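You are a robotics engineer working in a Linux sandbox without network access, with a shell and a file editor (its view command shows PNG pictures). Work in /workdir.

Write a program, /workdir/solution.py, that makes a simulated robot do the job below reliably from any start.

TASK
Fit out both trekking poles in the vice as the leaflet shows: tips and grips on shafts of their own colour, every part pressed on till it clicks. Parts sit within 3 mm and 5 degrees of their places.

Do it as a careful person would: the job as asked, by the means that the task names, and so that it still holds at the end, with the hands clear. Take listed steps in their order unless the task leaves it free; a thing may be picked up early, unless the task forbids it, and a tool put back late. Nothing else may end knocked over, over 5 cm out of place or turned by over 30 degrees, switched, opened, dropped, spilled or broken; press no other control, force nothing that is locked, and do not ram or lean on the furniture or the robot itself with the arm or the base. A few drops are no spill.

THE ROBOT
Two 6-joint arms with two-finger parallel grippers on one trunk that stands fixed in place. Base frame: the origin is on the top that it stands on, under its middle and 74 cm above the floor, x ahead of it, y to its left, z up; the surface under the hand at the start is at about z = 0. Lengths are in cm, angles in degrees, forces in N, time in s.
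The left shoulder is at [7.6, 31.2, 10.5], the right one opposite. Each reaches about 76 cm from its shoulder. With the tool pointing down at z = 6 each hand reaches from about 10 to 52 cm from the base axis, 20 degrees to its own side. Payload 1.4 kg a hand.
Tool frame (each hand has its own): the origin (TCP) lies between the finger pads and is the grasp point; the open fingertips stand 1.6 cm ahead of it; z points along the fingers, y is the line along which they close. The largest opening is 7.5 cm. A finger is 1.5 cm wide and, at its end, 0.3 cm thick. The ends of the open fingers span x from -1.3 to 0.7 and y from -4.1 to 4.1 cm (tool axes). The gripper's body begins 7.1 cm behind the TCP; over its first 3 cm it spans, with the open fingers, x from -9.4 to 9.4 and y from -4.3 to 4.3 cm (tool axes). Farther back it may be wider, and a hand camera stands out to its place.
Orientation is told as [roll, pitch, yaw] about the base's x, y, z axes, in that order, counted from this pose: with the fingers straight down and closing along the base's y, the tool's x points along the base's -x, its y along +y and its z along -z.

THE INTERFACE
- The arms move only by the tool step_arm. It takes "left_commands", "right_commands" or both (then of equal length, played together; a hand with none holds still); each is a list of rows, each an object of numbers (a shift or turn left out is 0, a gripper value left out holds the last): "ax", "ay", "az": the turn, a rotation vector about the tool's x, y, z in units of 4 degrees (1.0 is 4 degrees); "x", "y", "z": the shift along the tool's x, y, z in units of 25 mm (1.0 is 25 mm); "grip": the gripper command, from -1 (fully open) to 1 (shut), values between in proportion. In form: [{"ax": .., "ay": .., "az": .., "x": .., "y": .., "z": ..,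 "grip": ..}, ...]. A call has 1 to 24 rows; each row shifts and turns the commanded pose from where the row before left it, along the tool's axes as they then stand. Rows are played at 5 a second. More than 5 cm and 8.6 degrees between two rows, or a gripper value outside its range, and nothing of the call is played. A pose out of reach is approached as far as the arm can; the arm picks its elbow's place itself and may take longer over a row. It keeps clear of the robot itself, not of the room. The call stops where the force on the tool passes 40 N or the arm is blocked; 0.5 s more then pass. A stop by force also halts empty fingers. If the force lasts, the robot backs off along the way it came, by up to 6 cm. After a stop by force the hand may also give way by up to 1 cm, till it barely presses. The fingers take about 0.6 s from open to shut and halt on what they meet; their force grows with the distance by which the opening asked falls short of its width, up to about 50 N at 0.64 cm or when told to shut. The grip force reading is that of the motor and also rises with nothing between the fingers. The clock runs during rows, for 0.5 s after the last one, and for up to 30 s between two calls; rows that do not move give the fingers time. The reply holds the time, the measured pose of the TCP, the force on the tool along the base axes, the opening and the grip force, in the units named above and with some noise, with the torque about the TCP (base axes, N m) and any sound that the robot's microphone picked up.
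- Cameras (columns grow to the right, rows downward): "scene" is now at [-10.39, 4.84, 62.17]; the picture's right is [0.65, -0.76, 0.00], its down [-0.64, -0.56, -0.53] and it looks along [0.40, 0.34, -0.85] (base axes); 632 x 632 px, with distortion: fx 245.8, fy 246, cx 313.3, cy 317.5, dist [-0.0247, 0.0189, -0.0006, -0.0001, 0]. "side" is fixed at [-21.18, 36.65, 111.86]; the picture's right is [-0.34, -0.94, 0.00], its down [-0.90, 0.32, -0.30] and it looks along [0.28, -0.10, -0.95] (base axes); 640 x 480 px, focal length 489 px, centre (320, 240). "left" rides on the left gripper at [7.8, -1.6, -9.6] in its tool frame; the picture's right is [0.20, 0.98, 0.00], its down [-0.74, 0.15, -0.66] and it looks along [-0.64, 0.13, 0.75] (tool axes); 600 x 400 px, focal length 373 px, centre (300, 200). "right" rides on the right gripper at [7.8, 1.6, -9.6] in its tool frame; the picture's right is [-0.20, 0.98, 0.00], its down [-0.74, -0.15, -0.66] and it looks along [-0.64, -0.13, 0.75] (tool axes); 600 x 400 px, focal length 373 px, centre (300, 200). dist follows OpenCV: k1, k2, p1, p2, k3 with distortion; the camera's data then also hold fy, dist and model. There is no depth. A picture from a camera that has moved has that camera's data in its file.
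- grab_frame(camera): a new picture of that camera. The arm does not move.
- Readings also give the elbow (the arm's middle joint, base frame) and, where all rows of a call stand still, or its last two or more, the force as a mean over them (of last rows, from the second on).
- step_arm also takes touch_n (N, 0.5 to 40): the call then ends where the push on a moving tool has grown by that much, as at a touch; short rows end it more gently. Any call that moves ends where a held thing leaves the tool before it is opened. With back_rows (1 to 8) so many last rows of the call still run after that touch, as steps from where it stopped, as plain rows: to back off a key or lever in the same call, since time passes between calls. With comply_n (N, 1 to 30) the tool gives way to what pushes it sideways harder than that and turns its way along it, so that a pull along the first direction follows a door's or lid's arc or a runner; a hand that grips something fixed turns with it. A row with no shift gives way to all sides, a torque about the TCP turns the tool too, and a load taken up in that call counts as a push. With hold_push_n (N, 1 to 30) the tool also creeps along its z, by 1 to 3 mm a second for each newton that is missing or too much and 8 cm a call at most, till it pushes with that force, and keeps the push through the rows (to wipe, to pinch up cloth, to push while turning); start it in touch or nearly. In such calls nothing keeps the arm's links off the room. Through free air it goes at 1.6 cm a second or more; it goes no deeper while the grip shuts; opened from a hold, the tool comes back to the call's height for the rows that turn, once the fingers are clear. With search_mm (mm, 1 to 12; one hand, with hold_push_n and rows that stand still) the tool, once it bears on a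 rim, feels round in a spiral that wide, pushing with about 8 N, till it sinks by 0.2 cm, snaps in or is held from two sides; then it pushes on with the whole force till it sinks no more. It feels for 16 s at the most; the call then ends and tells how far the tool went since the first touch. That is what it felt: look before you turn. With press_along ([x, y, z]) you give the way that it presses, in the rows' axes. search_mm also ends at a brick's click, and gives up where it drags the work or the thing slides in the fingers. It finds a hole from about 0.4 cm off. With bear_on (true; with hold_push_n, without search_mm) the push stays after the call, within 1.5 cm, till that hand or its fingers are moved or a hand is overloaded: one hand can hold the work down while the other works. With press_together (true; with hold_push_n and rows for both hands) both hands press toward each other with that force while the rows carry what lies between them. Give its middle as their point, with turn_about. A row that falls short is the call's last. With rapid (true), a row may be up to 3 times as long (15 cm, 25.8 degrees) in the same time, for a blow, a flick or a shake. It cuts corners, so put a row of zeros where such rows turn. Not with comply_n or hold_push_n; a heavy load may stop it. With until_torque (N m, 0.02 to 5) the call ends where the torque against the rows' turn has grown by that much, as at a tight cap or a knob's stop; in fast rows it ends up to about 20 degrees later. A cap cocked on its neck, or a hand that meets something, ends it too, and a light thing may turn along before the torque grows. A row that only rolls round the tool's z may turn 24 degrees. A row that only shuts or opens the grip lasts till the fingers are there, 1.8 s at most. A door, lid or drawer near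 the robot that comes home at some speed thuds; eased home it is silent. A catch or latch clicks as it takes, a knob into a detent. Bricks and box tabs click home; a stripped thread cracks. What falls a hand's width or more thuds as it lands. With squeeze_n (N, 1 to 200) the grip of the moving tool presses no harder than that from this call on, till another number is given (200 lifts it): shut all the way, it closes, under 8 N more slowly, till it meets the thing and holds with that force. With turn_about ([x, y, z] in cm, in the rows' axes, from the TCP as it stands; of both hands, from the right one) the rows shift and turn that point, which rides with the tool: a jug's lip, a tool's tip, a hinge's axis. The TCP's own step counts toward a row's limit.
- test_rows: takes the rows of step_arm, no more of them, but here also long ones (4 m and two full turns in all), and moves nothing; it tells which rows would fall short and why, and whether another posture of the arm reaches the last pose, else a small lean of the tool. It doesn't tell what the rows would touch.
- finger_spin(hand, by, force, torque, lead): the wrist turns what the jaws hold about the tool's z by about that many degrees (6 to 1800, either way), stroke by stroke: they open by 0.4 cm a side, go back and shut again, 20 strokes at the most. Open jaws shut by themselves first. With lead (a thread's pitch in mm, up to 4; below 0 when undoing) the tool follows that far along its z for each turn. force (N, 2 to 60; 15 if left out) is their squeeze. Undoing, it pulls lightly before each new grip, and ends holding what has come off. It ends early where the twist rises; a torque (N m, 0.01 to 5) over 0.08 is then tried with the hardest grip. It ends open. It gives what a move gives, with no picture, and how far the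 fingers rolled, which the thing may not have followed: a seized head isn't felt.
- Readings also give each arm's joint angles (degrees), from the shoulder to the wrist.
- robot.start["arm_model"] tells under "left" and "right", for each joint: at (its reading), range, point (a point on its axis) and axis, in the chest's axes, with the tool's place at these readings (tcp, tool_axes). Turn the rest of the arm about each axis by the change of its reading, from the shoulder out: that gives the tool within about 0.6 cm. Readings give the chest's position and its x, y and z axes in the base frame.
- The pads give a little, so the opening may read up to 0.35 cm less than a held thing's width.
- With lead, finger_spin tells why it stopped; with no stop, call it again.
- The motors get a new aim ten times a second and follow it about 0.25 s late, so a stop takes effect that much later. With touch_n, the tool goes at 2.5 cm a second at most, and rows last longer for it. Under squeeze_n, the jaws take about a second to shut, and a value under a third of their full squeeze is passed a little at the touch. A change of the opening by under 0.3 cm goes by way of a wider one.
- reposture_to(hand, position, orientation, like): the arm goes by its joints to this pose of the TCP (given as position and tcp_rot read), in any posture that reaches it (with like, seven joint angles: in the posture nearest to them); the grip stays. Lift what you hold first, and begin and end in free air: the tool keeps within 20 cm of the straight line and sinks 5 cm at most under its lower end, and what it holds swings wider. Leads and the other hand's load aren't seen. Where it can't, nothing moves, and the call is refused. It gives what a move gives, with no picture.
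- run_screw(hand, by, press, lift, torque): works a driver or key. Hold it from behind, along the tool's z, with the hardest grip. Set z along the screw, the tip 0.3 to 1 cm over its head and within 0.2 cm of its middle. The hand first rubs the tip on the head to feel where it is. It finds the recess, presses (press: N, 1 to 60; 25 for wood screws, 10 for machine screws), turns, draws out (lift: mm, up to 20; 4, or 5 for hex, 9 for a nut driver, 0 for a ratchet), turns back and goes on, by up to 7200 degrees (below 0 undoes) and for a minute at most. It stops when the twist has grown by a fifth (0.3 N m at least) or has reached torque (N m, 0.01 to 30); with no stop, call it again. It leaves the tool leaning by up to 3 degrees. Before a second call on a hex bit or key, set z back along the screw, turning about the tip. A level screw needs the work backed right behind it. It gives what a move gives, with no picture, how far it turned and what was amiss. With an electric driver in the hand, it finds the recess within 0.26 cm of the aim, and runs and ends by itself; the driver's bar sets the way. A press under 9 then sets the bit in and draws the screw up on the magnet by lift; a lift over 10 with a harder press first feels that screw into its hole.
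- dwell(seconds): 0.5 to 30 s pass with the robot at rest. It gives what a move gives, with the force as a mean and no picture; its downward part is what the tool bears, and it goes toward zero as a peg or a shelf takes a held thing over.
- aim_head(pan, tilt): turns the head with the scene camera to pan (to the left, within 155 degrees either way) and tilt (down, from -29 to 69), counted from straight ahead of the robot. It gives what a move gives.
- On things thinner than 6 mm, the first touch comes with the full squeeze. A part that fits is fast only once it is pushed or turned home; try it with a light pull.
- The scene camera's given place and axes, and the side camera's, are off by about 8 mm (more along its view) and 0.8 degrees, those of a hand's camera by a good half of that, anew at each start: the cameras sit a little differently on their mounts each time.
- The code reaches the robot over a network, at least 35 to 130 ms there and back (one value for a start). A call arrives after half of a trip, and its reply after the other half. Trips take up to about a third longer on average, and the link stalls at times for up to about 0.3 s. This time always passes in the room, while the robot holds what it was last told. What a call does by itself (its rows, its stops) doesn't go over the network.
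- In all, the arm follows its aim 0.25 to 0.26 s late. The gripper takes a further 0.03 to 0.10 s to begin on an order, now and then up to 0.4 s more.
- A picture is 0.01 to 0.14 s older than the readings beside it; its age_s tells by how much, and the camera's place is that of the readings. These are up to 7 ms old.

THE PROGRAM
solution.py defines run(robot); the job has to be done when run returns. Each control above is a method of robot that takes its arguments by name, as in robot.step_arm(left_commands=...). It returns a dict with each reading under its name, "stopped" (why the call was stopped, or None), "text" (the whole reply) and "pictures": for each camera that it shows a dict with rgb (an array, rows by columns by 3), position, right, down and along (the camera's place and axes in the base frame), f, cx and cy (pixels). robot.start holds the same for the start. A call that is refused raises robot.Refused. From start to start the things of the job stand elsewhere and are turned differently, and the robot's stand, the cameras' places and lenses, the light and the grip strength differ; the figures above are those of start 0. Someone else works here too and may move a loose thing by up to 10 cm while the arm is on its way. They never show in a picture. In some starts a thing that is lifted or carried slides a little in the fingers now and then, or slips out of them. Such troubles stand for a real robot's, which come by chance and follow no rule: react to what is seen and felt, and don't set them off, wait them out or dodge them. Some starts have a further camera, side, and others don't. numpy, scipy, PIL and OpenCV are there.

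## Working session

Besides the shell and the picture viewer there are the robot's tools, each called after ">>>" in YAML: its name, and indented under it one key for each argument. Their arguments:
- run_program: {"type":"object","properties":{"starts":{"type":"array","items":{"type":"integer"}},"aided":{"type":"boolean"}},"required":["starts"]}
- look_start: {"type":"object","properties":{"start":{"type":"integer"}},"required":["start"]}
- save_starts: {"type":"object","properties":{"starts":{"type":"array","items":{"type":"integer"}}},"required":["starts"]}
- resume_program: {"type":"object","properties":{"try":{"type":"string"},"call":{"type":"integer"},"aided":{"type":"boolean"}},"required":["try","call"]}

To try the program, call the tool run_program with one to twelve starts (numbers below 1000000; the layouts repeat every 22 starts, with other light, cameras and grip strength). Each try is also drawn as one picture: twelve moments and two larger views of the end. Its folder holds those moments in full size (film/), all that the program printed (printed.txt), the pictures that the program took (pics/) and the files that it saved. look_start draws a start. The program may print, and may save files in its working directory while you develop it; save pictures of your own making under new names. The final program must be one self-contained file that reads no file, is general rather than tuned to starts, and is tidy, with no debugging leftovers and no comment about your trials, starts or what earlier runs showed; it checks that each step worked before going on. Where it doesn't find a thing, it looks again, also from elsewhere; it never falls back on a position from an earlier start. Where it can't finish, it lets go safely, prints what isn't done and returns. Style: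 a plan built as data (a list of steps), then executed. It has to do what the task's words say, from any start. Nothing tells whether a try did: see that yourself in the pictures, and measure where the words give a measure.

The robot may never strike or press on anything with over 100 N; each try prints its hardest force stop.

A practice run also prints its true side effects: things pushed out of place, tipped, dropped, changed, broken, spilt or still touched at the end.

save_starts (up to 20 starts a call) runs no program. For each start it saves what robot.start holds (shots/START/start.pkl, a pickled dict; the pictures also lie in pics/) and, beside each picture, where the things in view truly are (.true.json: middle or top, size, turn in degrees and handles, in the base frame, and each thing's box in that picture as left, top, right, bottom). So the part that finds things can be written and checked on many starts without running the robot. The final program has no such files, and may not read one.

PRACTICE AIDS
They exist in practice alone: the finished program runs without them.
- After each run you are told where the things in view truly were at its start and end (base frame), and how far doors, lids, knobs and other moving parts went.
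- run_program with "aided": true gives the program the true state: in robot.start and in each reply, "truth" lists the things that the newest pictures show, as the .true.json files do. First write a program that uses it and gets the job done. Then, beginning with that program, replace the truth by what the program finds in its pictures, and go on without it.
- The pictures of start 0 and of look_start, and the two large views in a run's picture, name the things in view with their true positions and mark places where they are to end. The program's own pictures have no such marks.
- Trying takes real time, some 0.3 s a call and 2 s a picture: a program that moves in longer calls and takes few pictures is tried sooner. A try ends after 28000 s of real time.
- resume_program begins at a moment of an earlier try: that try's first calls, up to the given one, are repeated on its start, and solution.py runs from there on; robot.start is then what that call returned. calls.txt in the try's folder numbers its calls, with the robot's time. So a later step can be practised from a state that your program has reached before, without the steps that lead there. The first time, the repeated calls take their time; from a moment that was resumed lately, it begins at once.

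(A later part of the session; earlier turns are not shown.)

```bash
cd /workdir && cat src/p5b*.py src/p6*.py
```

```text
# ---------------------------------------------------------------- finding a part that is not in its place

class Evidence:
    """What a picture tells of a missing part, on a grid just above the table.

    It is 1 where the part's paint shows and nothing known explains that, -1 where the part cannot be, else 0.
    """

    STEP, LEVEL = 0.25, 1.0

    def __init__(self, belief, picture, shape):
        camera = belief.pose(picture.camera) if picture.camera in belief.rests else picture.given
        self.shape, self.eye, self.solids = shape, camera[:3, 3], list(belief.scenery().values())
        axes = np.arange(*TABLE[:2], self.STEP), np.arange(*TABLE[2:], self.STEP), [self.LEVEL]
        points = moved(belief.pose('vice'), np.stack(np.meshgrid(*axes, indexing='ij'), -1)[:, :, 0])
        self.rays, uv = unit(points - self.eye), picture.project(camera, points)
        seen = picture.shows(uv) & (self.rays[..., 2] < -0.4)
        paints, flat = np.full(seen.shape, -1), np.zeros(seen.shape, bool)
        depth, who, paints[seen], _ = cast(self.solids, self.eye, self.rays[seen])
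        flat[seen] = self.eye[2] + depth * self.rays[seen][:, 2] < VICE_TOP + 0.1
        self.cells, self.map = points, np.zeros(seen.shape, np.float32)
        if (paints == PAINT['table']).sum() < 400:
            return
        tones = sample(picture.tones, uv.clip(-9, 999))
        tones -= np.percentile(tones[paints == PAINT['table']], 50, 0) - tone(RGB[PAINT['table']])
        blur = np.ones((2 * round(0.022 * np.median(depth) / self.STEP) + 1,) * 2, np.uint8)
        near = {paint: cv2.dilate(np.uint8(paints == paint), blur) > 0 for paint in np.unique(paints[seen])}
        known = np.min([np.where(near[paint], self.unlike(tones, paint), 99) for paint in near], 0)
        own = self.unlike(tones, shape.paint[0])
        shows = seen & (own < 3) & (own < known - 1)
        for paint in ('paper', 'robot'):
            shows &= ~near.get(PAINT[paint], np.zeros_like(seen)) | flat & (shape.paint[0] in (PAINT['red'], PAINT['blue']))
        self.map[flat & (own > known + 1)], self.map[shows] = -1, 1

    @staticmethod
    def unlike(tones, paint):
        """How far tones are from a paint in any light and shade, in standard deviations."""
        wants = tone(np.outer((0.3, 0.42, 0.6, 0.8, 1.1), RGB[paint]))
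        slack = 0.06 + 0.1 * np.linalg.norm(wants[-1, 1:])
        return np.sqrt(np.min([(((tones - want) / np.float32([0.15, slack, slack])) ** 2).sum(-1) for want in wants], 0))

    def patches(self):
        """Where the paint shows, the largest patch first: its cell, and the spot on which the part would rest there."""
        mask = cv2.morphologyEx(np.uint8(self.map > 0), cv2.MORPH_OPEN, np.ones((2, 2), np.uint8))
        _, _, stats, middles = cv2.connectedComponentsWithStats(cv2.morphologyEx(mask, cv2.MORPH_CLOSE, np.ones((5, 5), np.uint8)))
        areas, found = stats[1:, cv2.CC_STAT_AREA] * self.STEP ** 2, []
        for index in np.argsort(-areas)[:(areas > 2).sum()][:3]:
            cell = tuple(np.rint(middles[index + 1, ::-1]).astype(int))
            ray = self.rays[cell]
            height = min(VICE_TOP, self.eye[2] + cast(self.solids, self.eye, ray[None])[0][0] * ray[2])
            found.append((cell, self.eye + ray * (height + 1 - self.eye[2]) / ray[2] - UP))
        return found

    def poses(self, cell, spot, tilts):
        """The poses near a patch whose silhouettes cover it best, two for each tilt."""
        half, play = round(1.5 * self.shape.bound / self.STEP) + 6, round((self.shape.bound / 2 + 1) / self.STEP)
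        window = lambda array, r: array[np.ix_(*(np.arange(c - r, c + r + 1).clip(0, n - 1) for c, n in zip(cell, array.shape)))]
        rays, around, found = window(self.rays, half).reshape(-1, 3), window(self.map, half + play), []
        along = np.array([self.cells[1, 0] - self.cells[0, 0], self.cells[0, 1] - self.cells[0, 0]])
        for tilt in tilts:
            scored = []
            for yaw in range(0, 360, 10 if tilt % 180 else 360):
                pose = self.shape.resting(spot, yaw, tilt)
                middle = moved(pose, self.shape.middle)
                pose = shift(*self.rays[cell] * (middle[2] - spot[2] - 1) / self.rays[cell][2] * (1, 1, 0)) @ pose
                outline = np.float32(cast([(self.shape, pose)], self.eye, rays)[1] >= 0).reshape(2 * half + 1, -1)
                _, score, _, best = cv2.minMaxLoc(cv2.matchTemplate(around, outline, cv2.TM_CCORR))
                step = (np.array(best[::-1]) - play) @ along * (self.eye[2] - middle[2]) / (self.eye[2] - self.LEVEL)
                scored.append((score, yaw, shift(*step) @ pose))
            first = max(scored, key=lambda item: item[0])
            others = [item for item in scored if abs(wrapped(item[1] - first[1])) > 90]
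            found += [first, *sorted(others, key=lambda item: -item[0])[:1]]
        top = max(item[0] for item in found)
        return [pose for score, _, pose in sorted(found, key=lambda item: -item[0]) if score > 0.6 * top]


# ---------------------------------------------------------------- moving the arm

class Arm:
    """One arm, steered in true poses."""

    def __init__(self, robot, side, belief):
        self.robot, self.side, self.belief, self.reply = robot, side, belief, robot.start
        self.linkage = Linkage(side)
        self.body = Body(self.linkage.sign)
        self.q, self.opening = self.linkage.joints(self.reading()), self.read('gripper_width')
        self.mount = inverse(self.reading()) @ Picture(robot.start, side).given
        self.resting, self.load, self.clicks, self.tuned = self.q, None, 0, False
        belief.add_arm(self)

    def read(self, name):
        return self.reply[f'{self.side}_{name}']

    def reading(self):
        roll, pitch, yaw = self.read('tcp_rot')
        return shift(*self.read('position')) @ turn('z', yaw) @ turn('y', pitch) @ turn('x', roll) @ DOWN

    def tool(self):
        return self.belief.pose(self.side)

    def joints_for(self, tool):
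        return self.belief.joints_for(self.side, tool)

    def solids(self, q):
        return self.body.solids(self.belief.links(self.side, q), self.opening)

    def facing(self, point):
        return bearing(point - self.linkage.base)

    def reach(self, point):
        return np.linalg.norm((point - self.linkage.base)[..., :2], axis=-1)

    def note(self, reply, reading):
        q = self.linkage.joints(reading)
        self.belief.forget_stray(self.side, np.abs(q - self.q).max())
        self.q, self.opening = q, self.read('gripper_width')
        self.clicks += 'snap' in str(reply.get('heard'))

    def photo(self):
        reply = self.robot.grab_frame(camera=self.side)
        picture = Picture(reply, self.side)
        self.note(reply, picture.given @ inverse(self.mount))
        return picture

    def play(self, rows, **options):
        self.reply = self.robot.step_arm(**{self.side + '_commands': rows}, **options)
        self.note(self.reply, self.reading())
        if self.load and (self.opening < 0.3 or 'left the tool' in str(self.reply['stopped'])):
            self.load = None
            raise Trouble('it has slipped out of the fingers')
        return self.reply['stopped']

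    def rows(self, path):
        """The rows that lead through a list of joint angles."""
        poses = [self.linkage.links(q)[-1] for q in path]
        steps = [between(shift(), inverse(a) @ b) / spread(2.5, 2.5, 2.5, 4, 4, 4) for a, b in zip(poses, poses[1:])]
        return [dict(zip(('x', 'y', 'z', 'ax', 'ay', 'az'), map(float, step))) for step in steps]

    def sweep(self, q0, q1, pace):
        """Joint angles evenly from q0 to q1, at most pace cm or twice as many degrees apart."""
        poses = [self.linkage.links(q)[-1] for q in np.linspace(q0, q1, 7)]
        distance, angle = np.max([apart(a, b) for a, b in zip(poses, poses[1:])], 0) * 6
        return np.linspace(q0, q1, math.ceil(max(distance, angle / 2, 1e-3) / pace) + 1)

    def glide(self, goal, pace=2.4, **options):
        """Move the joints to the goal, starting and ending gently."""
        start = self.q
        count = len(self.sweep(start, goal, pace))
        stops = np.linspace(start, goal, math.ceil(count / 23) + 1)
        for a, b in zip(stops, stops[1:]):
            shares = (1 - np.cos(np.linspace(0, math.pi, math.ceil(count / (len(stops) - 1)) + 2))) / 2
            stopped = self.play(self.rows([a + (b - a) * s for s in shares]), **options)
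            if stopped:
                raise Trouble(f'the arm was stopped: {stopped}')

    def line(self, tool, pace):
        """Joint angles along a straight line to a true pose."""
        start = self.tool()
        distance, angle = apart(start, tool)
        shares = np.linspace(0, 1, min(24, math.ceil(max(distance, angle / 2, 1e-3) / pace)) + 1)
        path = [self.joints_for(nudge(start, between(start, tool) * s)) for s in shares[1:]]
        if any(q is None for q in path):
            raise Trouble('a pose is out of reach')
        return [self.q] + path

    def slide(self, tool, pace=0.8):
        stopped = self.play(self.rows(self.line(tool, pace)))
        if stopped:
            raise Trouble(f'the arm was stopped: {stopped}')

    def feel(self, tool, force):
        """Go straight to a true pose unless the hand meets that force; returns whether it did."""
        return bool(self.play(self.rows(self.line(tool, 0.2)), touch_n=force))

    def open_to(self, width):
        self.play([{'grip': float(np.clip(1 - width / 3.75, -1, 1))}])

    def obstacles(self, but=()):
        """Points on everything that the arm must keep off. While it works, the other arm rests."""
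        belief, other = self.belief, self.belief.arms[SIDES[self.side == 'left']]
        solids = [solid for name, solid in belief.solids().items()
                  if name not in but and not (self.load and belief.things[name].frame == 'part')]
        solids += other.solids(other.resting)
        pegs = [moved(belief.pose(colour) @ peg_place(colour, kind), [(0, 0, 1.6)])
                for colour in COLOURS for kind in PEGS if kind != 'basket']
        points = np.concatenate([moved(T, shape.cloud) for shape, T in solids] + pegs + [moved(belief.pose('vice'), WALLS)])
        return points[self.reach(points) < 75]

    def room(self, q, cloud, opening=None):
        """The least gaps from the hand with its load to the table or a cloud of points, from the hand to its
        own arm, and from the arm to the cloud."""
        body, links = self.body, self.belief.links(self.side, q)
        hand = body.finger_solids(shift(), opening or self.opening) + [(block, shift()) for block in body.hand]
        hand += [(self.load, self.belief.rests['part'][1])] if self.load else []
        gaps = []
        for points in (cloud, np.concatenate([moved(links[name], own) for name, own in body.own.items()])):
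            near = moved(inverse(links['tool']), points)
            near = near[(np.abs(near + (0, 0, 4)) < (16, 10, 20)).all(1)]
            gaps.append(min(block.gap(moved(inverse(T), near)).min(initial=5) for block, T in hand))
        gaps[0] = min(gaps[0], moved(links['tool'], body.corners)[:, 2].min(), moved(links['tool'], body.tips)[:, 2].min() + 2)
        return np.array(gaps + [min(block.gap(moved(inverse(links[name]), cloud)).min() for name, block in body.links.items())])

    def options(self, candidates, cloud, opening=None, wanted=2.0):
        """Of candidates (cost, true tool poses, choice), those that the arm can follow: (cost, joint angles, choice).

        They come cheapest first; it adds to the cost to be near a joint's end or nearer than wanted to anything.
        """
        queue = [(cost, n, False, poses, choice) for n, (cost, poses, choice) in enumerate(candidates)]
        heapq.heapify(queue)
        while queue:
            cost, n, checked, path, choice = heapq.heappop(queue)
            if checked:
                yield cost, path, choice
                continue
            path = [self.joints_for(T) for T in path]
            leeway = min(map(self.linkage.leeway, path))
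            if leeway > 2:
                shares = np.min([self.room(q, cloud, opening) for q in path], 0) / (wanted, 2.2, 2.2)
                cost += np.maximum(0, 1 - shares) ** 2 @ (40, 15, 30)
                cost += max(0, 6 - leeway) + max(0, 35 - min(q[2] for q in path)) / 4
                if shares.min() > 0.12:
                    heapq.heappush(queue, (cost, n, True, path, choice))

    def first_allowed(self, options, tries=8):
        """The first of the options that the robot itself does not refuse and to which there is a way, or None."""
        for option in itertools.islice(options, tries):
            if self.allowed(*option[1][:2]) and self.route(self.q, option[1][0]):
                return option
        return None

    def raised(self, q, height, reach=(0, 99)):
        """Joint angles with the tool at least so high and drawn within reach, leaning no more than it must."""
        tool = self.linkage.links(q)[-1]
        out = tool[:2, 3] - self.linkage.base[:2]
        spot = np.r_[self.linkage.base[:2] + unit(out) * np.clip(np.linalg.norm(out), *reach), max(height, tool[2, 3])]
        if np.linalg.norm(spot - tool[:3, 3]) < 0.5:
            return q
        yaw, tilt = bearing(tool[:3, 1]) - 90, math.degrees(math.atan2(-tool[2, 0], -tool[2, 2]))
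        for share, lean in itertools.product((1, 0.5, 0), (0, 3, 6, 10, -5, 15, 20, -10, 25, 30, -20, 40, 50, -30, 60, -45, 75, 90)):
            lifted = self.linkage.joints(pointing(spot, bearing(out) + share * wrapped(yaw - bearing(out)), tilt + lean))
            if self.linkage.leeway(lifted) > 3:
                return lifted
        return q

    def route(self, start, goal):
        """The stops of a way from start to goal that keeps off everything, as low as that allows; None if there is none."""
        cloud, tools = self.obstacles(), [self.linkage.links(q)[-1] for q in (start, goal)]
        rooms = [np.maximum(self.room(q, cloud) - 0.2, 0.1) for q in (start, goal)]

        @functools.cache
        def share(*q):
            """How much there is of the room wanted; near its ends the way may be as tight as these are."""
            tool = self.linkage.links(q)[-1]
            wanted = [(2.5, 2.0, 1.2)] + [room + 0.08 * apart(end, tool)[0] for end, room in zip(tools, rooms)]
            return min(1, (self.room(np.array(q), cloud) / np.min(wanted, 0)).min())

        def clear(stops, least):
            return all(share(*q) >= least for a, b in zip(stops, stops[1:]) for q in self.sweep(a, b, 1.5)[1:-1])

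        ways = [[start, goal]]
        for height, reach in itertools.product(range(10, 32, 3), ((13, 99), (15, 18))):
            ups = [[q, self.raised(q, min(height, tool[2, 3] + 7)), self.raised(q, height, reach)] for q, tool in zip((start, goal), tools)]
            ways.append(ups[0] + ups[1][::-1])
        for least, stops in itertools.product((1, 0.8, 0.6, 0.4), ways):
            if clear(stops, least):
                for i in range(len(stops) - 2, 0, -1):
                    if clear([stops[i - 1], stops[i + 1]], least):
                        del stops[i]
                return stops
        return None

    def travel(self, goal):
        stops = goal is not None and self.route(self.q, goal)
        if not stops:
            raise Trouble('there is no clear way')
        for stop in stops[1:]:
            self.glide(stop)

    def rest(self):
        """Take the hand high up, and as far off to its own side as there is room."""
        cloud = self.obstacles()
        poses = [standing(*self.linkage.base[:2], yaw * self.linkage.sign) @ pointing((19, 0, 22), 0, 15) for yaw in (55, 40, 25, 10, 0)]
        self.resting = max(map(self.linkage.joints, poses), key=lambda q: min(4, *self.room(q, cloud)[::2]))
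        if np.abs(self.q - self.resting).max() > 3:
            self.travel(self.resting)

    def allowed(self, *path):
        """Whether the robot would follow these joint angles, coming from high above, with a little to spare."""
        last = self.linkage.links(path[-1])[-1]
        nearer = self.linkage.joints(shift(*unit((self.linkage.base - last[:3, 3]) * (1, 1, 0)) * 0.5) @ last)
        stops = [self.q, self.raised(self.q, 22, (15, 99)), self.raised(path[0], 22, (15, 99)), path[0]]
        way = [q for a, b, n in zip(stops, stops[1:], (4, 9, 4)) for q in np.linspace(a, b, n, endpoint=False)]
        reply = self.robot.test_rows(**{self.side + '_commands': self.rows([*way, *path, nearer])})
        return 'short' not in reply['text']
```

```bash
cd /workdir && cat src/p7*.py
```

```text
# ---------------------------------------------------------------- choosing how to move a part

@dataclass
class Kind:
    """How a kind of part is held and where it goes."""
    stub: str       # the stub whose pile it joins
    entry: float    # the height of what it goes over
    seat: float     # the height of its foot once it is home
    holds: tuple    # how far above its foot the pads take it; the first is the one for pressing it on
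    opening: float  # how far the fingers open around it
    above: float    # from how far above the hand comes down on it
    rests: tuple    # the tilts at which it can lie
    halfway: float  # the tilt at which it is let go when it cannot be stood up in one move


KINDS = {'tip': Kind('thin', 7.5, 5.8, (2.05, 3.4, 5.2), 3.6, 3.0, (0, 97), 97),
         'basket': Kind('thin', 13.0, 6.95, (1.2,), 6.4, 2.0, (0, 25, 155, 180), 80),
         'foot': Kind('thin', 13.0, 10.55, (2.3, 2.9), 4.3, 2.8, (0, 82, 180), 82),
         'grip': Kind('thick', 7.5, 4.5, (5.8, 3.5, 8), 5.8, 3.0, (0, 91), 91),
         'cap': Kind('thick', 16.4, 15.5, (1.15,), 5.3, 2.4, (0, 90, 150, 180), 90)}
PARTS = [f'{colour} {kind}' for kind in KINDS for colour in COLOURS]
TWISTS = np.arange(-112, 113, 7)


def holding(hold, lean):
    """The tool's pose in the frame of a part that it holds."""
    return pointing((0, 0, hold), 0, lean) @ shift(0.25, 0, -0.9)


def threading(stub, spec, way, height):
    """The pose of a part at a height over its stub.

    The way is (yaw, swing, slant): well above its seat, a loose ring may be swung and slanted to spare the wrist.
    """
    yaw, swing, slant = way
    share = np.interp(height - spec.seat, (3, 6), (0, 1))
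    return standing(*stub[:2], yaw + share * swing) @ shift(z=height + 0.8) @ turn('y', -share * slant) @ shift(z=-0.8)


def peek(options):
    """The cost of the first of some options, and all of them again; None if there are none."""
    first = next(options, None)
    return first and (first[0], itertools.chain([first], options))


class Planner:
    """The ways in which an arm can take a part from where it is now, and put it elsewhere."""

    def __init__(self, arm, part):
        belief, (colour, kind) = arm.belief, part.split()
        self.arm, self.spec, self.shape = arm, KINDS[kind], belief.things[part].shape
        self.source, self.stub = belief.pose(part), belief.pose(f'{colour} {self.spec.stub} stub')[:3, 3]
        self.tall = [solid for name, solid in belief.solids().items() if name.endswith('grip') and name != part]
        self.cloud, points = arm.obstacles([part]), moved(self.source, self.shape.cloud)
        self.middle, self.floor = points.mean(0), points[:, 2].min()
        beside = lambda point, radius: np.linalg.norm((self.cloud - point)[:, :2], axis=1) < radius
        pile = beside(self.stub, 2.7) & (self.cloud[:, 2] > VICE_TOP + 0.1)
        self.around_stub = self.cloud[~pile]
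        self.around_source = self.cloud[~(beside(self.middle, self.shape.bound + 4) & (self.cloud[:, 2] < self.floor + 0.4))]
        spots = moved(belief.pose('vice'), grid(np.arange(-10, 30, 3), np.arange(-57, 58, 3), (0,)))
        spots = spots[np.abs(arm.reach(spots) - 31) < 17]
        low = np.r_[self.cloud[self.cloud[:, 2] < 8], arm.body.own['base']]
        free = cKDTree(low[:, :2]).query(spots[:, :2])[0]
        costs = np.linalg.norm(spots - self.stub, axis=1) / 5 + np.maximum(0, 11 - free)
        self.spots = [(costs[i], spots[i]) for i in np.argsort(costs) if free[i] > 5][:24]

    def grasps(self, holds):
        """Yields (lean on the part, the tool's pose in the part's frame, the yaws at which it can be taken so)."""
        upright = abs(self.source[2, 2]) > 0.98
        yaws = self.arm.facing(self.middle) + TWISTS if upright else bearing(self.source[:3, 2]) + np.array([0, 180])
        for hold, lean in itertools.product(holds, range(-175, 181, 5)):
            fitting = [yaw for yaw in yaws if -36 < wrapped(lean - tilt_of(self.source, yaw)) < 51]
            if fitting:
                frame = respun(self.source, fitting[0])
                tool = frame @ holding(hold, lean)
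                spare = moved(tool, self.arm.body.tips)[:, 2].min() - self.floor - 0.15
                yield lean, inverse(frame) @ shift(z=max(0, -spare)) @ tool, fitting

    def takes(self, hand, yaws):
        """Options to take the part, by yaw. It costs to twist the wrist and to have a grip stand in the view."""
        points, candidates = moved(self.source, self.shape.cloud[::5]), []
        for yaw in yaws:
            tool = respun(self.source, yaw) @ hand
            eye = (tool @ self.arm.mount)[:3, 3]
            hidden = np.mean(cast(self.tall, eye, unit(points - eye))[0] < np.linalg.norm(points - eye, axis=1) - 0.5)
            cost = abs(wrapped(yaw - self.arm.facing(self.middle))) / 30 + 6 * hidden
            candidates.append((cost, [shift(z=self.spec.above) @ tool, tool], yaw))
        return self.arm.options(candidates, self.around_source, self.spec.opening)

    def mounts(self, hand):
        """Options to press the part on, by way. The hand must lean so that its camera sees the stub from above."""
        lean, spec, candidates = -tilt_of(hand @ DOWN, 0), self.spec, []
        for twist, slant in itertools.product(TWISTS if -14 < lean < 44 else (), (0, 9) if spec.entry > spec.seat + 6 else (0,)):
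            way = self.arm.facing(self.stub) + twist, -np.clip(twist, -4 * slant, 4 * slant), slant
            cost = abs(lean) / 3 + abs(twist) / 20 + slant / 2 + (self.arm.reach(self.stub) / 22) ** 2
            candidates.append((cost, [threading(self.stub, spec, way, z) @ hand for z in (spec.entry + 1.5, spec.seat - 0.5)], way))
        return self.arm.options(candidates, self.around_stub, spec.opening)

    def stands(self, hand, tilt):
        """Options to let the part go on a free spot of the table at a tilt, by its pose. It must be easy to take from there."""
        arm, lean, candidates = self.arm, -tilt_of(hand @ DOWN, 0), []
        tilt = math.copysign(tilt, lean)
        tool = self.shape.resting(np.zeros(3), 0, tilt) @ hand
        fall = max(0, 0.7 - moved(tool, arm.body.corners)[:, 2].min(), 0.1 - moved(tool, arm.body.tips)[:, 2].min())
        if fall > (2.5 if tilt else 0.4):
            return iter(())
        for (cost, spot), twist in itertools.product(self.spots, (0, -30, 30, -60, 60, -90, 90)):
            yaw = arm.facing(spot) + twist
            pose = self.shape.resting(spot + fall * UP, yaw, tilt)
            again = pointing(spot + 2.5 * UP, bearing(-pose[:3, 2]) if tilt % 180 else arm.facing(spot), 42 if tilt else 15)
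            candidates.append((cost + abs(twist) / 30 + 8 * fall, [shift(z=2.5) @ pose @ hand, pose @ hand, again], pose))
        return arm.options(candidates, self.cloud, self.spec.opening)

    def puts(self, hand, aim):
        """Options to bring the part onto its stub (aim 0) or, failing that, as near to upright as may be (aims 1 to 3)."""
        return self.stands(hand, (0, self.spec.halfway, 180)[aim - 1]) if aim else self.mounts(hand)

    def moves(self, aim):
        """Yields (cost, the tool's pose in the part's frame, options to take it, options to put it)."""
        for lean, hand, yaws in self.grasps(self.spec.holds if aim else self.spec.holds[:1]):
            if aim or -14 < lean < 44:
                takes = peek(self.takes(hand, yaws))
                puts = takes and peek(self.puts(hand, aim))
                if puts:
                    yield takes[0] + puts[0], hand, takes[1], puts[1]


# ---------------------------------------------------------------- the job

class Fitter:
    def __init__(self, robot):
        self.robot, self.belief = robot, Belief()
        self.arms, self.arm = [Arm(robot, side, self.belief) for side in SIDES], None
        self.last_seen, self.troubles, self.misses = None, 0, 0

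    # ------------------------------------------------------------ looking

    def survey(self, scene, frames=('vice', 'leaflet', *COLOURS)):
        """Find frames roughly in a picture of the scene camera; returns whether all of them show well."""
        found = []
        for frame in frames:
            y = self.belief.pose('vice')[1, 3]
            area = {'vice': (5, 40, -45, 45), 'leaflet': (28, 56, y - 25, y + 25),
                    'red': (-5, 45, y + 18, y + 55), 'blue': (-5, 45, y - 55, y - 18)}[frame]
            found.append(self.spot(frame, scene, scene.given, area))
        return all(found)

    def spot(self, frame, picture, camera, area):
        """Start a frame afresh where it shows best in an area; returns whether it shows well."""
        kinds = [kind for kind in KINDS if frame in COLOURS and self.belief.things[f'{frame} {kind}'].frame == frame]
        yaws = np.arange(-30, 31, 1.5) if frame == 'vice' else np.arange(-60, 61, 4)
        *place, score = find(picture, camera, stencil(frame, kinds), area, yaws)
        if score > 0.45 or frame not in self.belief.rests:
            self.belief.attach(frame, 'base', standing(*place), spread(1.5, 1.5, 0, 0, 0, 2 if frame == 'vice' else 5))
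        return score > 0.45

    def overview(self):
        """A picture of the scene camera with the arms out of its way."""
        self.park()
        return Picture(self.robot.grab_frame(camera='scene'), 'scene')

    def view(self, target, lowest):
        """A picture from where the hand camera sees a point well, with the fingers well clear."""
        arm, candidates = self.arm, []
        out = (target - arm.linkage.base)[:2]
        for z, lean, back, twist in grid(lowest + np.array([0, 2, 4, 7, 10]), (-8, 0, 10, 20, 30), (0, 3, 6, 9, 13, 18), (0, 20)):
            spot = np.r_[target[:2] - unit(out) * min(back, np.linalg.norm(out) - 11), z]
            tool = pointing(spot, bearing(out) + twist * arm.linkage.sign, lean)
            seen = moved(inverse(tool @ arm.mount), target)
            candidates.append((np.linalg.norm(seen) + 40 * np.linalg.norm(seen[:2] / seen[2]), [tool], None))
        found = arm.first_allowed(arm.options(candidates, arm.obstacles(), wanted=4), 20)
        if not found:
            raise Trouble('there is no place to look from')
        arm.travel(found[1][0])
        return arm.photo()

    def measure(self, frame, target, lowest):
        """Look at a point of the vice or a board and fit that frame; where it is not as thought, find it again."""
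        belief = self.belief
        fits = lambda picture: np.median([*belief.fit(picture, frame).values()] or [0]) > 0.5
        for attempt in range(3):
            picture = self.view(moved(belief.pose(frame), target), lowest + 4 * attempt)
            if fits(picture):
                return
            x, y, _ = belief.pose(frame)[:3, 3]
            if self.spot(frame, picture, belief.pose(picture.camera), (x - 13, x + 13, y - 13, y + 13)) and fits(picture):
                return
            self.survey(self.overview(), [frame])
        raise Trouble(f'the {frame} frame is not to be found')

    def use(self, arm):
        """Make an arm the working one; the first time, tune its camera on its fingers and its joints on the vice."""
        if self.arm not in (None, arm):
            self.arm.rest()
        self.arm = arm
        if not arm.tuned:
            vice = self.belief.pose('vice')
            target = 0, np.clip(moved(inverse(vice), arm.linkage.base)[1], -13, 13) - 7 * arm.linkage.sign, 4
            self.view(moved(vice, target), 13)
            for width in (2.5, 5, 7.5):
                arm.open_to(width)
                self.belief.fit(arm.photo(), arm.side)
            self.measure('vice', target, 13)
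            arm.tuned = True

    def lose(self, part):
        self.last_seen = self.belief.pose(part)[:3, 3] * (1, 1, 0)
        self.belief.things[part].frame = 'lost'

    def haunts(self, part):
        """Yields spots at which to look for a lost part: where it was, what the scene camera hints at, and all around."""
        yield self.last_seen
        yield from (spot for _, spot in Evidence(self.belief, self.overview(), self.belief.things[part].shape).patches())
        spots = moved(self.belief.pose('vice'), grid((-15, 0, 15), np.arange(-56, 57, 14), (0,)))
        yield from sorted(spots, key=lambda spot: np.linalg.norm(spot - self.last_seen))

    def examine(self, part, spot, lowest):
        """Look for a lost part around a spot. Returns the picture and what it tells."""
        self.use(min(self.arms, key=lambda arm: abs(arm.reach(spot) - 22) + 20 * (arm is not self.arm)))
        self.arm.open_to(7.5)
        picture = self.view(spot + UP, lowest)
        for frame in ('vice', *COLOURS):
            self.belief.fit(picture, frame)
        return picture, Evidence(self.belief, picture, self.belief.things[part].shape)

    def seek(self, part):
        """Find a lost part, and how it lies."""
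        belief, (colour, kind) = self.belief, part.split()
        spec, stub = KINDS[kind], belief.pose(f'{colour} {KINDS[kind].stub} stub')[:3, 3]
        if np.linalg.norm((stub - self.last_seen)[:2]) < 3:
            picture = self.view(np.r_[stub[:2], spec.seat + 2], spec.entry + belief.things[part].shape.top + 2)
            belief.fit(picture, 'vice')
            heights = np.arange(spec.seat, spec.entry + 0.5, 1.0)
            if belief.settle(picture, part, [('base', shift(*stub[:2], z), spread(0.15, 0.15, 0.5, 3, 3, 0)) for z in heights], 0.65):
                return
        for haunt in self.haunts(part):
            try:
                for _, hint in self.examine(part, haunt, 17)[1].patches():
                    picture, evidence = self.examine(part, hint, hint[2] + belief.things[part].shape.top + 5)
                    poses = [pose for cell, spot in evidence.patches() if np.linalg.norm(spot - hint) < 6
                             for pose in evidence.poses(cell, spot, spec.rests)]
                    if belief.settle(picture, part, [('base', pose, spread(0.3, 0.3, 0.25, 6, 6, 6)) for pose in poses]):
                        return
            except Trouble:
                continue
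        raise Trouble('it is nowhere to be seen')

    def locate(self, part):
        """See that a part is where it is thought to be, or else find it."""
        belief, thing = self.belief, self.belief.things[part]
        if thing.frame in COLOURS:
            self.use(self.choose(part, self.arms)[0])
            self.measure(thing.frame, thing.at[:3, 3] / 2, 17)
        elif thing.frame == 'part':
            pose = belief.pose(part)
            picture = self.view(moved(pose, thing.shape.middle), moved(pose, thing.shape.cloud)[:, 2].max() + 5)
            if not belief.settle(picture, part, [('base', pose, spread(0.3, 0.3, 0.2, 2, 2, 2))], 0.7):
                self.lose(part)
        if thing.frame == 'lost':
            self.seek(part)

    def see_held(self, picture, part):
        """Measure how the part sits in the fingers, even if it has slid."""
        belief, side = self.belief, self.arm.side
        held = inverse(self.arm.tool()) @ belief.pose(part)
        if not belief.settle(picture, part, [(side, held, spread(0.15, 0.05, 0.15, 0.8, 2, 0))], 0.8):
            return belief.settle(picture, part, [(side, held, spread(0.15 * k, 0.05, 0.15 * k, 1, 2 * k, 0)) for k in (1, 3, 8)])
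        return True

    # ------------------------------------------------------------ handling

    def choose(self, part, arms):
        """The best move of a part: the arm, its aim, the tool's pose in the part's frame and the yaw at which to take it.

        The more troubles there have been with the part, the more the choice varies.
        """
        planners = [Planner(arm, part) for arm in arms]
        for aim in range(4):
            moves = [(cost + 4 * (planner.arm is not self.arm) + 2 * self.troubles * self.belief.random.normal(), planner.arm, *rest)
                     for planner in planners for cost, *rest in planner.moves(aim)]
            for _, arm, hand, takes, puts in sorted(moves, key=lambda move: move[0]):
                if arm is not self.arm:
                    self.park()
                take = arm.first_allowed(takes, 5)
                if take and arm.first_allowed(puts, 5):
                    return arm, aim, hand, take[2]
        raise Trouble('no hand can get at it')

    def steer(self, goal, look, within):
        """Go to a pose that the pictures keep correcting. Returns whether any of them showed what it should."""
        seen = False
        for _ in range(4):
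            self.arm.slide(goal())
            seen |= look(self.arm.photo())
            distance, angle = apart(self.arm.tool(), goal())
            if distance < within and angle < 10 * within:
                break
        return seen

    def take(self, part):
        """Get a part into the fingers and lift it clear."""
        belief, thing, spec = self.belief, self.belief.things[part], KINDS[part.split()[1]]
        self.locate(part)
        arm, _, hand, yaw = self.choose(part, self.arms)
        self.use(arm)
        arm.open_to(spec.opening)
        carrier = thing.frame
        grasp = lambda up: shift(z=up) @ respun(belief.pose(part), yaw) @ hand
        look = lambda picture: belief.fit(picture, carrier).get(part, 0) > 0.35
        arm.travel(arm.joints_for(grasp(spec.above)))
        seen = look(arm.photo())
        if not (self.steer(lambda: grasp(1), look, 0.2) or seen):
            self.lose(part)
            raise Trouble('it is not where it should be')
        self.steer(lambda: grasp(0), look, 0.15)
        held = inverse(arm.tool()) @ respun(belief.pose(part), yaw)
        arm.open_to(0)
        if not 0.6 < arm.opening < thing.shape.width(hand[2, 3]) + 1:
            arm.open_to(spec.opening)
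            self.lose(part)
            raise Trouble('the fingers did not close on it')
        held[1, 3] = 0
        belief.attach('part', arm.side, held, spread(0.15, 0.05, 0.15, 1, 2, 0))
        thing.frame, thing.at, arm.load = 'part', shift(), Block('robot', thing.shape.cloud)
        if not self.on_stub(part):
            arm.slide(shift(z=3) @ arm.tool(), 0.5)
        picture = arm.photo()
        self.see_held(picture, part)
        if carrier in COLOURS:
            belief.loosen(carrier, spread(0.2, 0.2, 0, 0, 0, 1))
            belief.fit(picture, carrier)

    def stub(self, part):
        colour, kind = part.split()
        return self.belief.pose(f'{colour} {KINDS[kind].stub} stub')[:3, 3]

    def on_stub(self, part):
        foot = self.belief.pose(part)[:3, 3]
        return np.linalg.norm((foot - self.stub(part))[:2]) < 0.8 and foot[2] < KINDS[part.split()[1]].entry + 0.2

    def hand(self):
        return inverse(self.belief.pose('part')) @ self.arm.tool()

    def put(self, part):
        """Press the held part on or, if that does not work as it is held, let it go on the table for a better hold."""
        if self.on_stub(part):
            return self.press(part, (bearing(self.belief.pose(part)[:3, 0]), 0, 0))
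        planner = Planner(self.arm, part)
        for aim in range(1 if self.misses >= 2 else 0, 4):
            found = self.arm.first_allowed(planner.puts(self.hand(), aim))
            if found:
                return self.set_down(part, found[2]) if aim else self.mount(part, found[2])
        raise Trouble('there is nowhere to put it')

    def let_go(self, part):
        """Open the fingers, draw them off a little, and note where the part stays."""
        self.belief.attach('part', 'base', self.belief.pose(part), spread(0.1, 0.1, 0.3, 1, 1, 1))
        self.arm.load, self.misses = None, 0
        self.arm.open_to(KINDS[part.split()[1]].opening)
        self.arm.slide(shift(z=1.5) @ self.arm.tool())

    def set_down(self, part, pose):
        arm = self.arm
        arm.travel(arm.joints_for(shift(z=2.5) @ pose @ self.hand()))
        self.see_held(arm.photo(), part)
        arm.slide(shift(z=0.6) @ pose @ self.hand())
        arm.feel(shift(z=-0.1) @ pose @ self.hand(), 6)
        self.let_go(part)

    def over_stub(self, part, way, height):
        """The pose of the tool that holds the part at a height over its stub."""
        return threading(self.stub(part), KINDS[part.split()[1]], way, height) @ self.hand()

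    def mount(self, part, way):
        """Carry the held part over its stub, line the two up by sight, and press it on."""
        arm, spec = self.arm, KINDS[part.split()[1]]
        look = lambda picture: self.see_held(picture, part) & bool(self.belief.fit(picture, 'vice'))
        arm.travel(arm.joints_for(self.over_stub(part, way, spec.entry + 1.5)))
        look(arm.photo())
        self.steer(lambda: self.over_stub(part, way, spec.entry + 0.4), look, 0.1)
        if spec.entry > spec.seat + 4:
            self.steer(lambda: self.over_stub(part, way, spec.seat + 3), look, 0.1)
        self.press(part, way)

    def press(self, part, way):
        """Push the held part down its stub till it clicks, then let go and see that it sits."""
        arm, belief, (colour, kind) = self.arm, self.belief, part.split()
        spec, clicks, push = KINDS[kind], arm.clicks, 0.2
        for _ in range(20):
            height, force = belief.pose(part)[2, 3], arm.read('force')[2]
            if arm.clicks > clicks or force > 30 or push > 2:
                break
            if height > spec.seat + 0.7 and force < 6:
                arm.feel(self.over_stub(part, way, spec.seat + 0.3), 12)
            else:
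                arm.slide(shift(z=-push) @ arm.tool(), 0.1)
                push *= 1.5 if belief.pose(part)[2, 3] > height - 0.05 else 1
        if arm.clicks == clicks and not self.holds_fast(part, way):
            self.misses += 1
            raise Trouble('it did not click')
        self.let_go(part)
        belief.things[part].frame, belief.things[part].at = 'vice', shift(0, STUBS[colour, spec.stub], spec.seat)
        belief.fit(arm.photo(), 'vice')

    def holds_fast(self, part, way):
        """Draw the held part off its stub; returns whether it resists that, down on its seat."""
        spec = KINDS[part.split()[1]]
        self.arm.slide(shift(z=0.3) @ self.arm.tool(), 0.2)
        for _ in range(2):
            if not self.arm.feel(self.over_stub(part, way, spec.entry + 1), 18):
                return False
        return self.belief.pose(part)[2, 3] < spec.seat + 0.5

    def recover(self, part):
        """After a trouble, get the hand clear, and trust what is known a little less."""
        arm = self.arm
        if arm is None:
            return
        if self.belief.things[part].frame == 'part' and self.belief.rests['part'][0] in SIDES and not arm.load:
            self.lose(part)
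        for frame in ('vice', *COLOURS):
            self.belief.loosen(frame, spread(0.3, 0.3, 0, 0, 0, 0.7))
        if not (arm.load and self.on_stub(part)):
            arm.glide(arm.raised(arm.q, arm.tool()[2, 3] + 3), 0.6)

    # ------------------------------------------------------------ the steps of the plan

    def begin(self):
        sure = self.survey(Picture(self.robot.start, 'scene'))
        for arm in self.arms:
            arm.glide(arm.raised(arm.q, 18))
            arm.glide(arm.raised(arm.q, 22, (19, 19)))
        self.park()
        if not sure:
            self.survey(self.overview())

    def fit_out(self, part):
        """Get a part home, going on from wherever it is after each trouble."""
        self.troubles, trouble = 0, None
        for _ in range(12):
            try:
                if trouble:
                    trouble = None
                    self.recover(part)
                if not (self.arm and self.arm.load):
                    self.take(part)
                self.put(part)
            except (Trouble, self.robot.Refused) as error:
                self.troubles, trouble = self.troubles + 1, error
                print(f'{part}: {error}')
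            if self.belief.things[part].frame == 'vice':
                return
        raise Trouble(trouble or 'it cannot be brought onto its stub')

    def park(self):
        for arm in sorted(self.arms, key=lambda arm: arm is not self.arm):
            arm.rest()

    def give_up(self):
        """Lay down what is held and take the hands clear, as far as that can be done."""
        self.misses = 2
        held = [part for part in PARTS if self.belief.things[part].frame == 'part' and self.arm.load]
        for step in [functools.partial(self.let_go if self.on_stub(part) else self.put, part) for part in held] + [self.park]:
            try:
                step()
            except (Trouble, self.robot.Refused) as error:
                print(f'While giving up: {error}')


PLAN = ([('survey the bench', Fitter.begin)]
        + [(f'fit the {part}', Fitter.fit_out, part) for part in PARTS]
        + [('take the hands clear', Fitter.park)])


def run(robot):
    fitter = Fitter(robot)
    for index, (name, step, *arguments) in enumerate(PLAN):
        try:
            step(fitter, *arguments)
        except (Trouble, robot.Refused) as error:
            print(f'Could not {name}: {error}.')
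            fitter.give_up()
            print('Not done:', ', '.join(left[0] for left in PLAN[index:]))
            return
    print('Both poles are fitted out.')
```

```bash
cd /workdir && cat dev/dbg.py dev/sum.sh dev/ov2.py dev/ed.py dev/ld.py; sh dev/sum.sh runs/014_start15 | tail -60; ls runs/014_start15 runs/014_start15/pics | head -40
```

```text
# ================= dev harness
import pickle, time, traceback
np.set_printoptions(precision=2, suppress=True, linewidth=200)
LOG = open('log.txt', 'w'); SHOTS = []; TRUTH = {}; SEEN = {}
def log(*a):
    print(*a, file=LOG); LOG.flush()
def watch(truth, n):
    TRUTH['all'] = truth
    for t in truth:
        if 'board' in t['name'] or 'leaflet' in t['name']:
            old = SEEN.get(t['name']); new = np.r_[t['centre'][:2], t['yaw']]
            if old is not None and np.abs((new - old) * [1, 1, .2]).max() > 0.35: log('MOVED', t['name'], old, new, 'call', n)
            if old is None or np.abs((new - old) * [1, 1, .2]).max() > 0.35: SEEN[t['name']] = new
class Spy:
    def __init__(s, robot):
        s._r = robot; s.start = robot.start; s.Refused = robot.Refused; s.n = 0
        if s.start.get('truth'): watch(s.start['truth'], 0)
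    def __getattr__(s, name):
        def call(**kw):
            r = getattr(s._r, name)(**kw); s.n += 1
            if r.get('truth'): watch(r['truth'], s.n)
            if name == 'step_arm':
                h = 'left' if 'left_commands' in kw else 'right'; rows = kw[h + '_commands']
                opt = {k: v for k, v in kw.items() if 'commands' not in k}
                extra = {k: v for k, v in r.items() if not k.startswith(('left_', 'right_', 'chest', 'head', 'left j', 'right j')) and k not in ('text', 'truth', 'pictures', 'clock') and v}
                log(f"  #{s.n} t={r['clock']:.0f} {h[0].upper()} {len(rows)} rows", opt or '', 'grip %.2f' % rows[0]['grip'] if 'grip' in rows[0] else '', np.array(r[h + '_position']), 'F', np.array(r[h + '_force']), 'w', r[h + '_gripper_width'], r[h + '_finger_force'], extra or '')
            elif name == 'test_rows':
                if 'short' in r['text']: log('  refused:', r['text'][-110:])
            elif name != 'grab_frame': log(f'  #{s.n}', name, kw, r.get('stopped'), r.get('heard'))
            return r
        return call
def wrap_method(cls, name, after=None):
    old = getattr(cls, name)
    def new(self, *a, **k):
        if after is None: log(name, *[x for x in a if isinstance(x, (str, int, float))])
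        try: out = old(self, *a, **k)
        except Trouble as t:
            log('TROUBLE in', name, t); raise
        if after: after(self, out, *a, **k)
        return out
    setattr(cls, name, new)
def frames_of(B): return {n: B.pose(n) for n in (*SIDES, *B.rests)}
def snapshot(B):
    return dict(x=B.x.copy(), P=B.P.astype(np.float32), rests=dict(B.rests), things={n: (t.frame, t.at) for n, t in B.things.items()},
                arms={s: (a.q.copy(), a.opening) for s, a in B.arms.items()})
_fit = Belief.fit
def fit(self, picture, frame, *a, **k):
    if not SHOTS or SHOTS[-1]['id'] is not picture.given:
        SHOTS.append(dict(id=picture.given, jpg=picture.jpg, shot=picture.meta, camera=picture.camera, marks=[], truth=TRUTH.get('all'), before=snapshot(self)))
    f0 = frames_of(self); m = _fit(self, picture, frame, *a, **k); f1 = frames_of(self); side = picture.camera.split()[0]
    if frame in SIDES: d = self.x[self.SLOTS[picture.camera]]
    elif frame == 'part' and self.rests['part'][0] in SIDES: d = between(inverse(f0[side]) @ f0['part'], inverse(f1[side]) @ f1['part'])
    elif side in SIDES: d = between(f0[side], f0[frame] @ inverse(f1[frame]) @ f1[side])
    else: d = between(f0[frame], f1[frame])
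    e = self.edges(picture, frame)
    good = np.zeros(0, bool)
    if len(e['uv']):
        off, q = picture.locate(e, 2); good = (q > .3) & (abs(off) < 1.8)
    SHOTS[-1]['marks'].append((frame, e['uv'], good)); SHOTS[-1]['frames'] = f1
    log(f'    pic{len(SHOTS) - 1} {frame:5s}', np.r_[d[:3], np.degrees(d[3:])], f"{'ok' if m else 'FAILED'} {good.mean() if len(good) else 0:.2f} n={len(good)}", {str(k): round(float(v), 1) for k, v in (m or {}).items() if v < .45} or '')
    return m
Belief.fit = fit
_pinit = Picture.__init__
def pinit(self, reply, name):
    _pinit(self, reply, name); shot = reply['pictures'][name]
    self.jpg = cv2.imencode('.png', shot['rgb'])[1]; self.meta = {k: v for k, v in shot.items() if k != 'rgb'}
Picture.__init__ = pinit
def true_near(name, p):
    c = [t for t in TRUTH.get('all') or () if name in t['name']]
    return min(c, key=lambda t: np.linalg.norm(np.array(t['centre']) - p)) if c else None
def report(f, part):
    T = f.belief.pose(part); p = moved(T, f.belief.things[part].shape.middle); kind = part.split()[1]
    t = true_near({'grip': 'pole grip'}.get(kind, kind), p)
    log('    BELIEF', part, p, 'foot %.2f' % T[2, 3], 'tilt %.1f' % math.degrees(math.acos(min(1, T[2, 2]))), 'TRUE', t and (t['centre'], t['tilt'], t['foot_top_z']))
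def dump():
    pickle.dump(SHOTS, open('shots.pkl', 'wb'))
wrap_method(Fitter, 'choose', lambda s, out, part, *a: log('choose', part, out[0].side, 'aim', out[1], 'lean %.0f hold %.1f' % (-tilt_of(out[2] @ DOWN, 0), out[2][2, 3]), 'twist %.0f' % wrapped(out[3] - out[0].facing(s.belief.pose(part)[:3, 3]))))
for n in ('take', 'mount', 'press', 'set_down', 'seek', 'examine', 'lose', 'recover', 'holds_fast', 'overview', 'measure'): wrap_method(Fitter, n)
for n in ('take', 'seek', 'let_go'): wrap_method(Fitter, n, lambda s, out, part: report(s, part))
wrap_method(Fitter, 'spot', lambda s, out, frame, *a: log('spot', frame, out, s.belief.pose(frame)[:2, 3]))
wrap_method(Evidence, 'patches', lambda s, out: log('patches', [spot for _, spot in out]))
wrap_method(Arm, 'route', lambda s, out, *a: log('route', np.array([s.linkage.links(q)[-1][2, 3] for q in out or ()])))
_evidence = Evidence.__init__
def evidence(self, belief, picture, shape):
    SHOTS.append(dict(id=picture.given, jpg=picture.jpg, shot=picture.meta, camera=picture.camera, marks=[], truth=TRUTH.get('all'), before=snapshot(belief),
                      lost=[n for n, t in belief.things.items() if t.shape is shape][0]))
    log(f'    pic{len(SHOTS) - 1} evidence'); _evidence(self, belief, picture, shape)
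Evidence.__init__ = evidence
def print(*a, file=None, _print=print):
    _print(*a, file=LOG)
_run = run
def run(robot):
    t0 = time.time()
    try: _run(Spy(robot))
    except Exception: log(traceback.format_exc()); __import__('sys').stdout.write('CRASH\n')
    finally: log('real time', time.time() - t0); dump()
#!/bin/bash
# short story of a run: everything but the single calls and good fits
grep -vE '^  #|^route|^    pic[0-9]+ .* ok |^press|^measure|refused|^TROUBLE|evidence$' $1/log.txt | sed -E 's/ +/ /g; s/array//g' | cut -c1-${2:-170}
# usage: ov2.py "[(run,idx),...]" cols width [nomarks]
import sys,pickle,numpy as np,cv2,functools,glob
L=functools.cache(lambda r:pickle.load(open(glob.glob(f'/workdir/runs/{r}')[0]+'/shots.pkl','rb')))
cols=int(sys.argv[2]); w=int(sys.argv[3]); ims=[]
for r,i in eval(sys.argv[1]):
    if i>=len(L(r)): continue
    s=L(r)[i]; im=cv2.resize(cv2.imdecode(s['jpg'],1),None,fx=2,fy=2,interpolation=cv2.INTER_CUBIC); im=np.uint8(255*(im/255.)**.75)
    if len(sys.argv)<5:
      for fr,uv,good in s['marks']:
        for (u,v),g in zip(uv,good): cv2.circle(im,(int(u*32-8),int(v*32-8)),30,(0,255,0) if g else (255,0,255),-1,cv2.LINE_AA,4)
    im=cv2.resize(np.ascontiguousarray(im[::-1,::-1] if 'scene' not in s['camera'] else im),(w,w*2//3),interpolation=cv2.INTER_AREA)
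    cv2.putText(im,f"{r[-7:]} {i}",(4,16),0,0.55,(255,255,0),2); ims.append(im)
while len(ims)%cols: ims.append(ims[0]*0)
cv2.imwrite('/workdir/dev/m0.png',np.vstack([np.hstack(ims[i:i+cols]) for i in range(0,len(ims),cols)])[...,::-1])
def sub(p,a,b):
    p='/workdir/'+p if '/' in p else __import__('glob').glob(f'/workdir/src/{p}_*.py')[0]
    s=open(p).read(); assert s.count(a)==1,(p,s.count(a),a); open(p,'w').write(s.replace(a,b))
import glob,pickle,sys,time,os
for f in sorted(glob.glob('/workdir/src/p*.py')): exec(compile(open(f).read(),f,'exec'))
np.set_printoptions(precision=2,suppress=True,linewidth=200)
def reading_of(r,h):
    a=r[h+'_tcp_rot']; return shift(*r[h+'_position'])@turn('z',a[2])@turn('y',a[1])@turn('x',a[0])@DOWN
 pic56 part [0. 0. 0. 0. 0. 0.] FAILED 0.62 n=26 
 BELIEF red foot [16.14 2.08 2.01] foot 3.82 tilt 176.8 TRUE ([21.4, 16.4, 2.8], 0, [1.0, 4.6])
choose red foot left aim 2 lean -130 hold 1.9 twist 14
 pic57 part [ 0. -0. 0. -0. -0. -0.] FAILED 0.20 n=90 
red foot: the arm was stopped: stopped in row 3 (left hand): the force on the tool passed its limit at 45 N (the readings are from after the stop); the commanded pose is 
recover red foot
take red foot
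 pic58 part [ 0. -0. 0. 0. 0. -0.] FAILED 0.61 n=44 
lose red foot
seek red foot
examine red foot 17
 pic59 blue [0. 0. 0. 0. 0. 0.] FAILED 0.00 n=0 
patches [([16.46, 1. , 0.16]), ([22.68, 15.75, 1. ]), ([20.21, -9.05, 3.2 ])]
examine red foot 8.773219112906641
 pic61 blue [-0. -0. 0. 0. -0. -0.] FAILED 0.00 n=0 
patches [([15.17, 1.53, 2.22]), ([23.24, 15.58, 1. ])]
 pic62 part [0. 0. 0. 0. 0. 0.] FAILED 0.13 n=61 
 BELIEF red foot [15.27 2.31 3.29] foot 3.00 tilt 80.7 TRUE ([21.4, 16.4, 2.8], 0, [1.0, 4.6])
red foot: no hand can get at it
recover red foot
take red foot
 pic63 part [ 0. -0. 0. 0. -0. 0.] FAILED 0.64 n=36 
lose red foot
seek red foot
examine red foot 17
 pic64 blue [-0. -0. 0. 0. 0. -0.] FAILED 0.00 n=0 
patches [([16.51, 0.94, 0.15]), ([22.73, 15.93, 1. ]), ([20.29, -8.91, 3.2 ])]
examine red foot 8.758841075369869
 pic66 blue [-0. 0. 0. 0. 0. 0.] FAILED 0.00 n=0 
patches [([15.43, 1.44, 1.82]), ([23.3 , 15.52, 1. ])]
 pic67 part [0. 0. 0. 0. 0. 0.] FAILED 0.26 n=57 
 BELIEF red foot [15.44 1.78 2.83] foot 2.63 tilt 83.6 TRUE ([21.4, 16.4, 2.8], 0, [1.0, 4.6])
red foot: no hand can get at it
recover red foot
take red foot
red foot: no hand can get at it
recover red foot
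take red foot
red foot: no hand can get at it
recover red foot
take red foot
red foot: no hand can get at it
recover red foot
take red foot
red foot: no hand can get at it
recover red foot
take red foot
red foot: no hand can get at it
recover red foot
take red foot
red foot: no hand can get at it
recover red foot
take red foot
red foot: no hand can get at it
recover red foot
take red foot
red foot: no hand can get at it
Could not fit the red foot: no hand can get at it.
Not done: fit the red foot, fit the blue foot, fit the red grip, fit the blue grip, fit the red cap, fit the blue cap, take the hands clear
real time 860.6714735031128
runs/014_start15:
calls.txt
film
film.png
log.txt
pics
printed.txt
shots.pkl
solution.py

runs/014_start15/pics:
000_left.json
000_left.png
000_right.json
000_right.png
000_scene.json
000_scene.png
000_side.json
000_side.png
016_left.json
016_left.png
018_left.json
018_left.png
021_left.json
021_left.png
023_left.json
023_left.png
026_left.json
026_left.png
030_left.json
030_left.png
040_left.json
040_left.png
042_left.json
042_left.png
044_left.json
044_left.png
047_left.json
047_left.png
050_left.json
```

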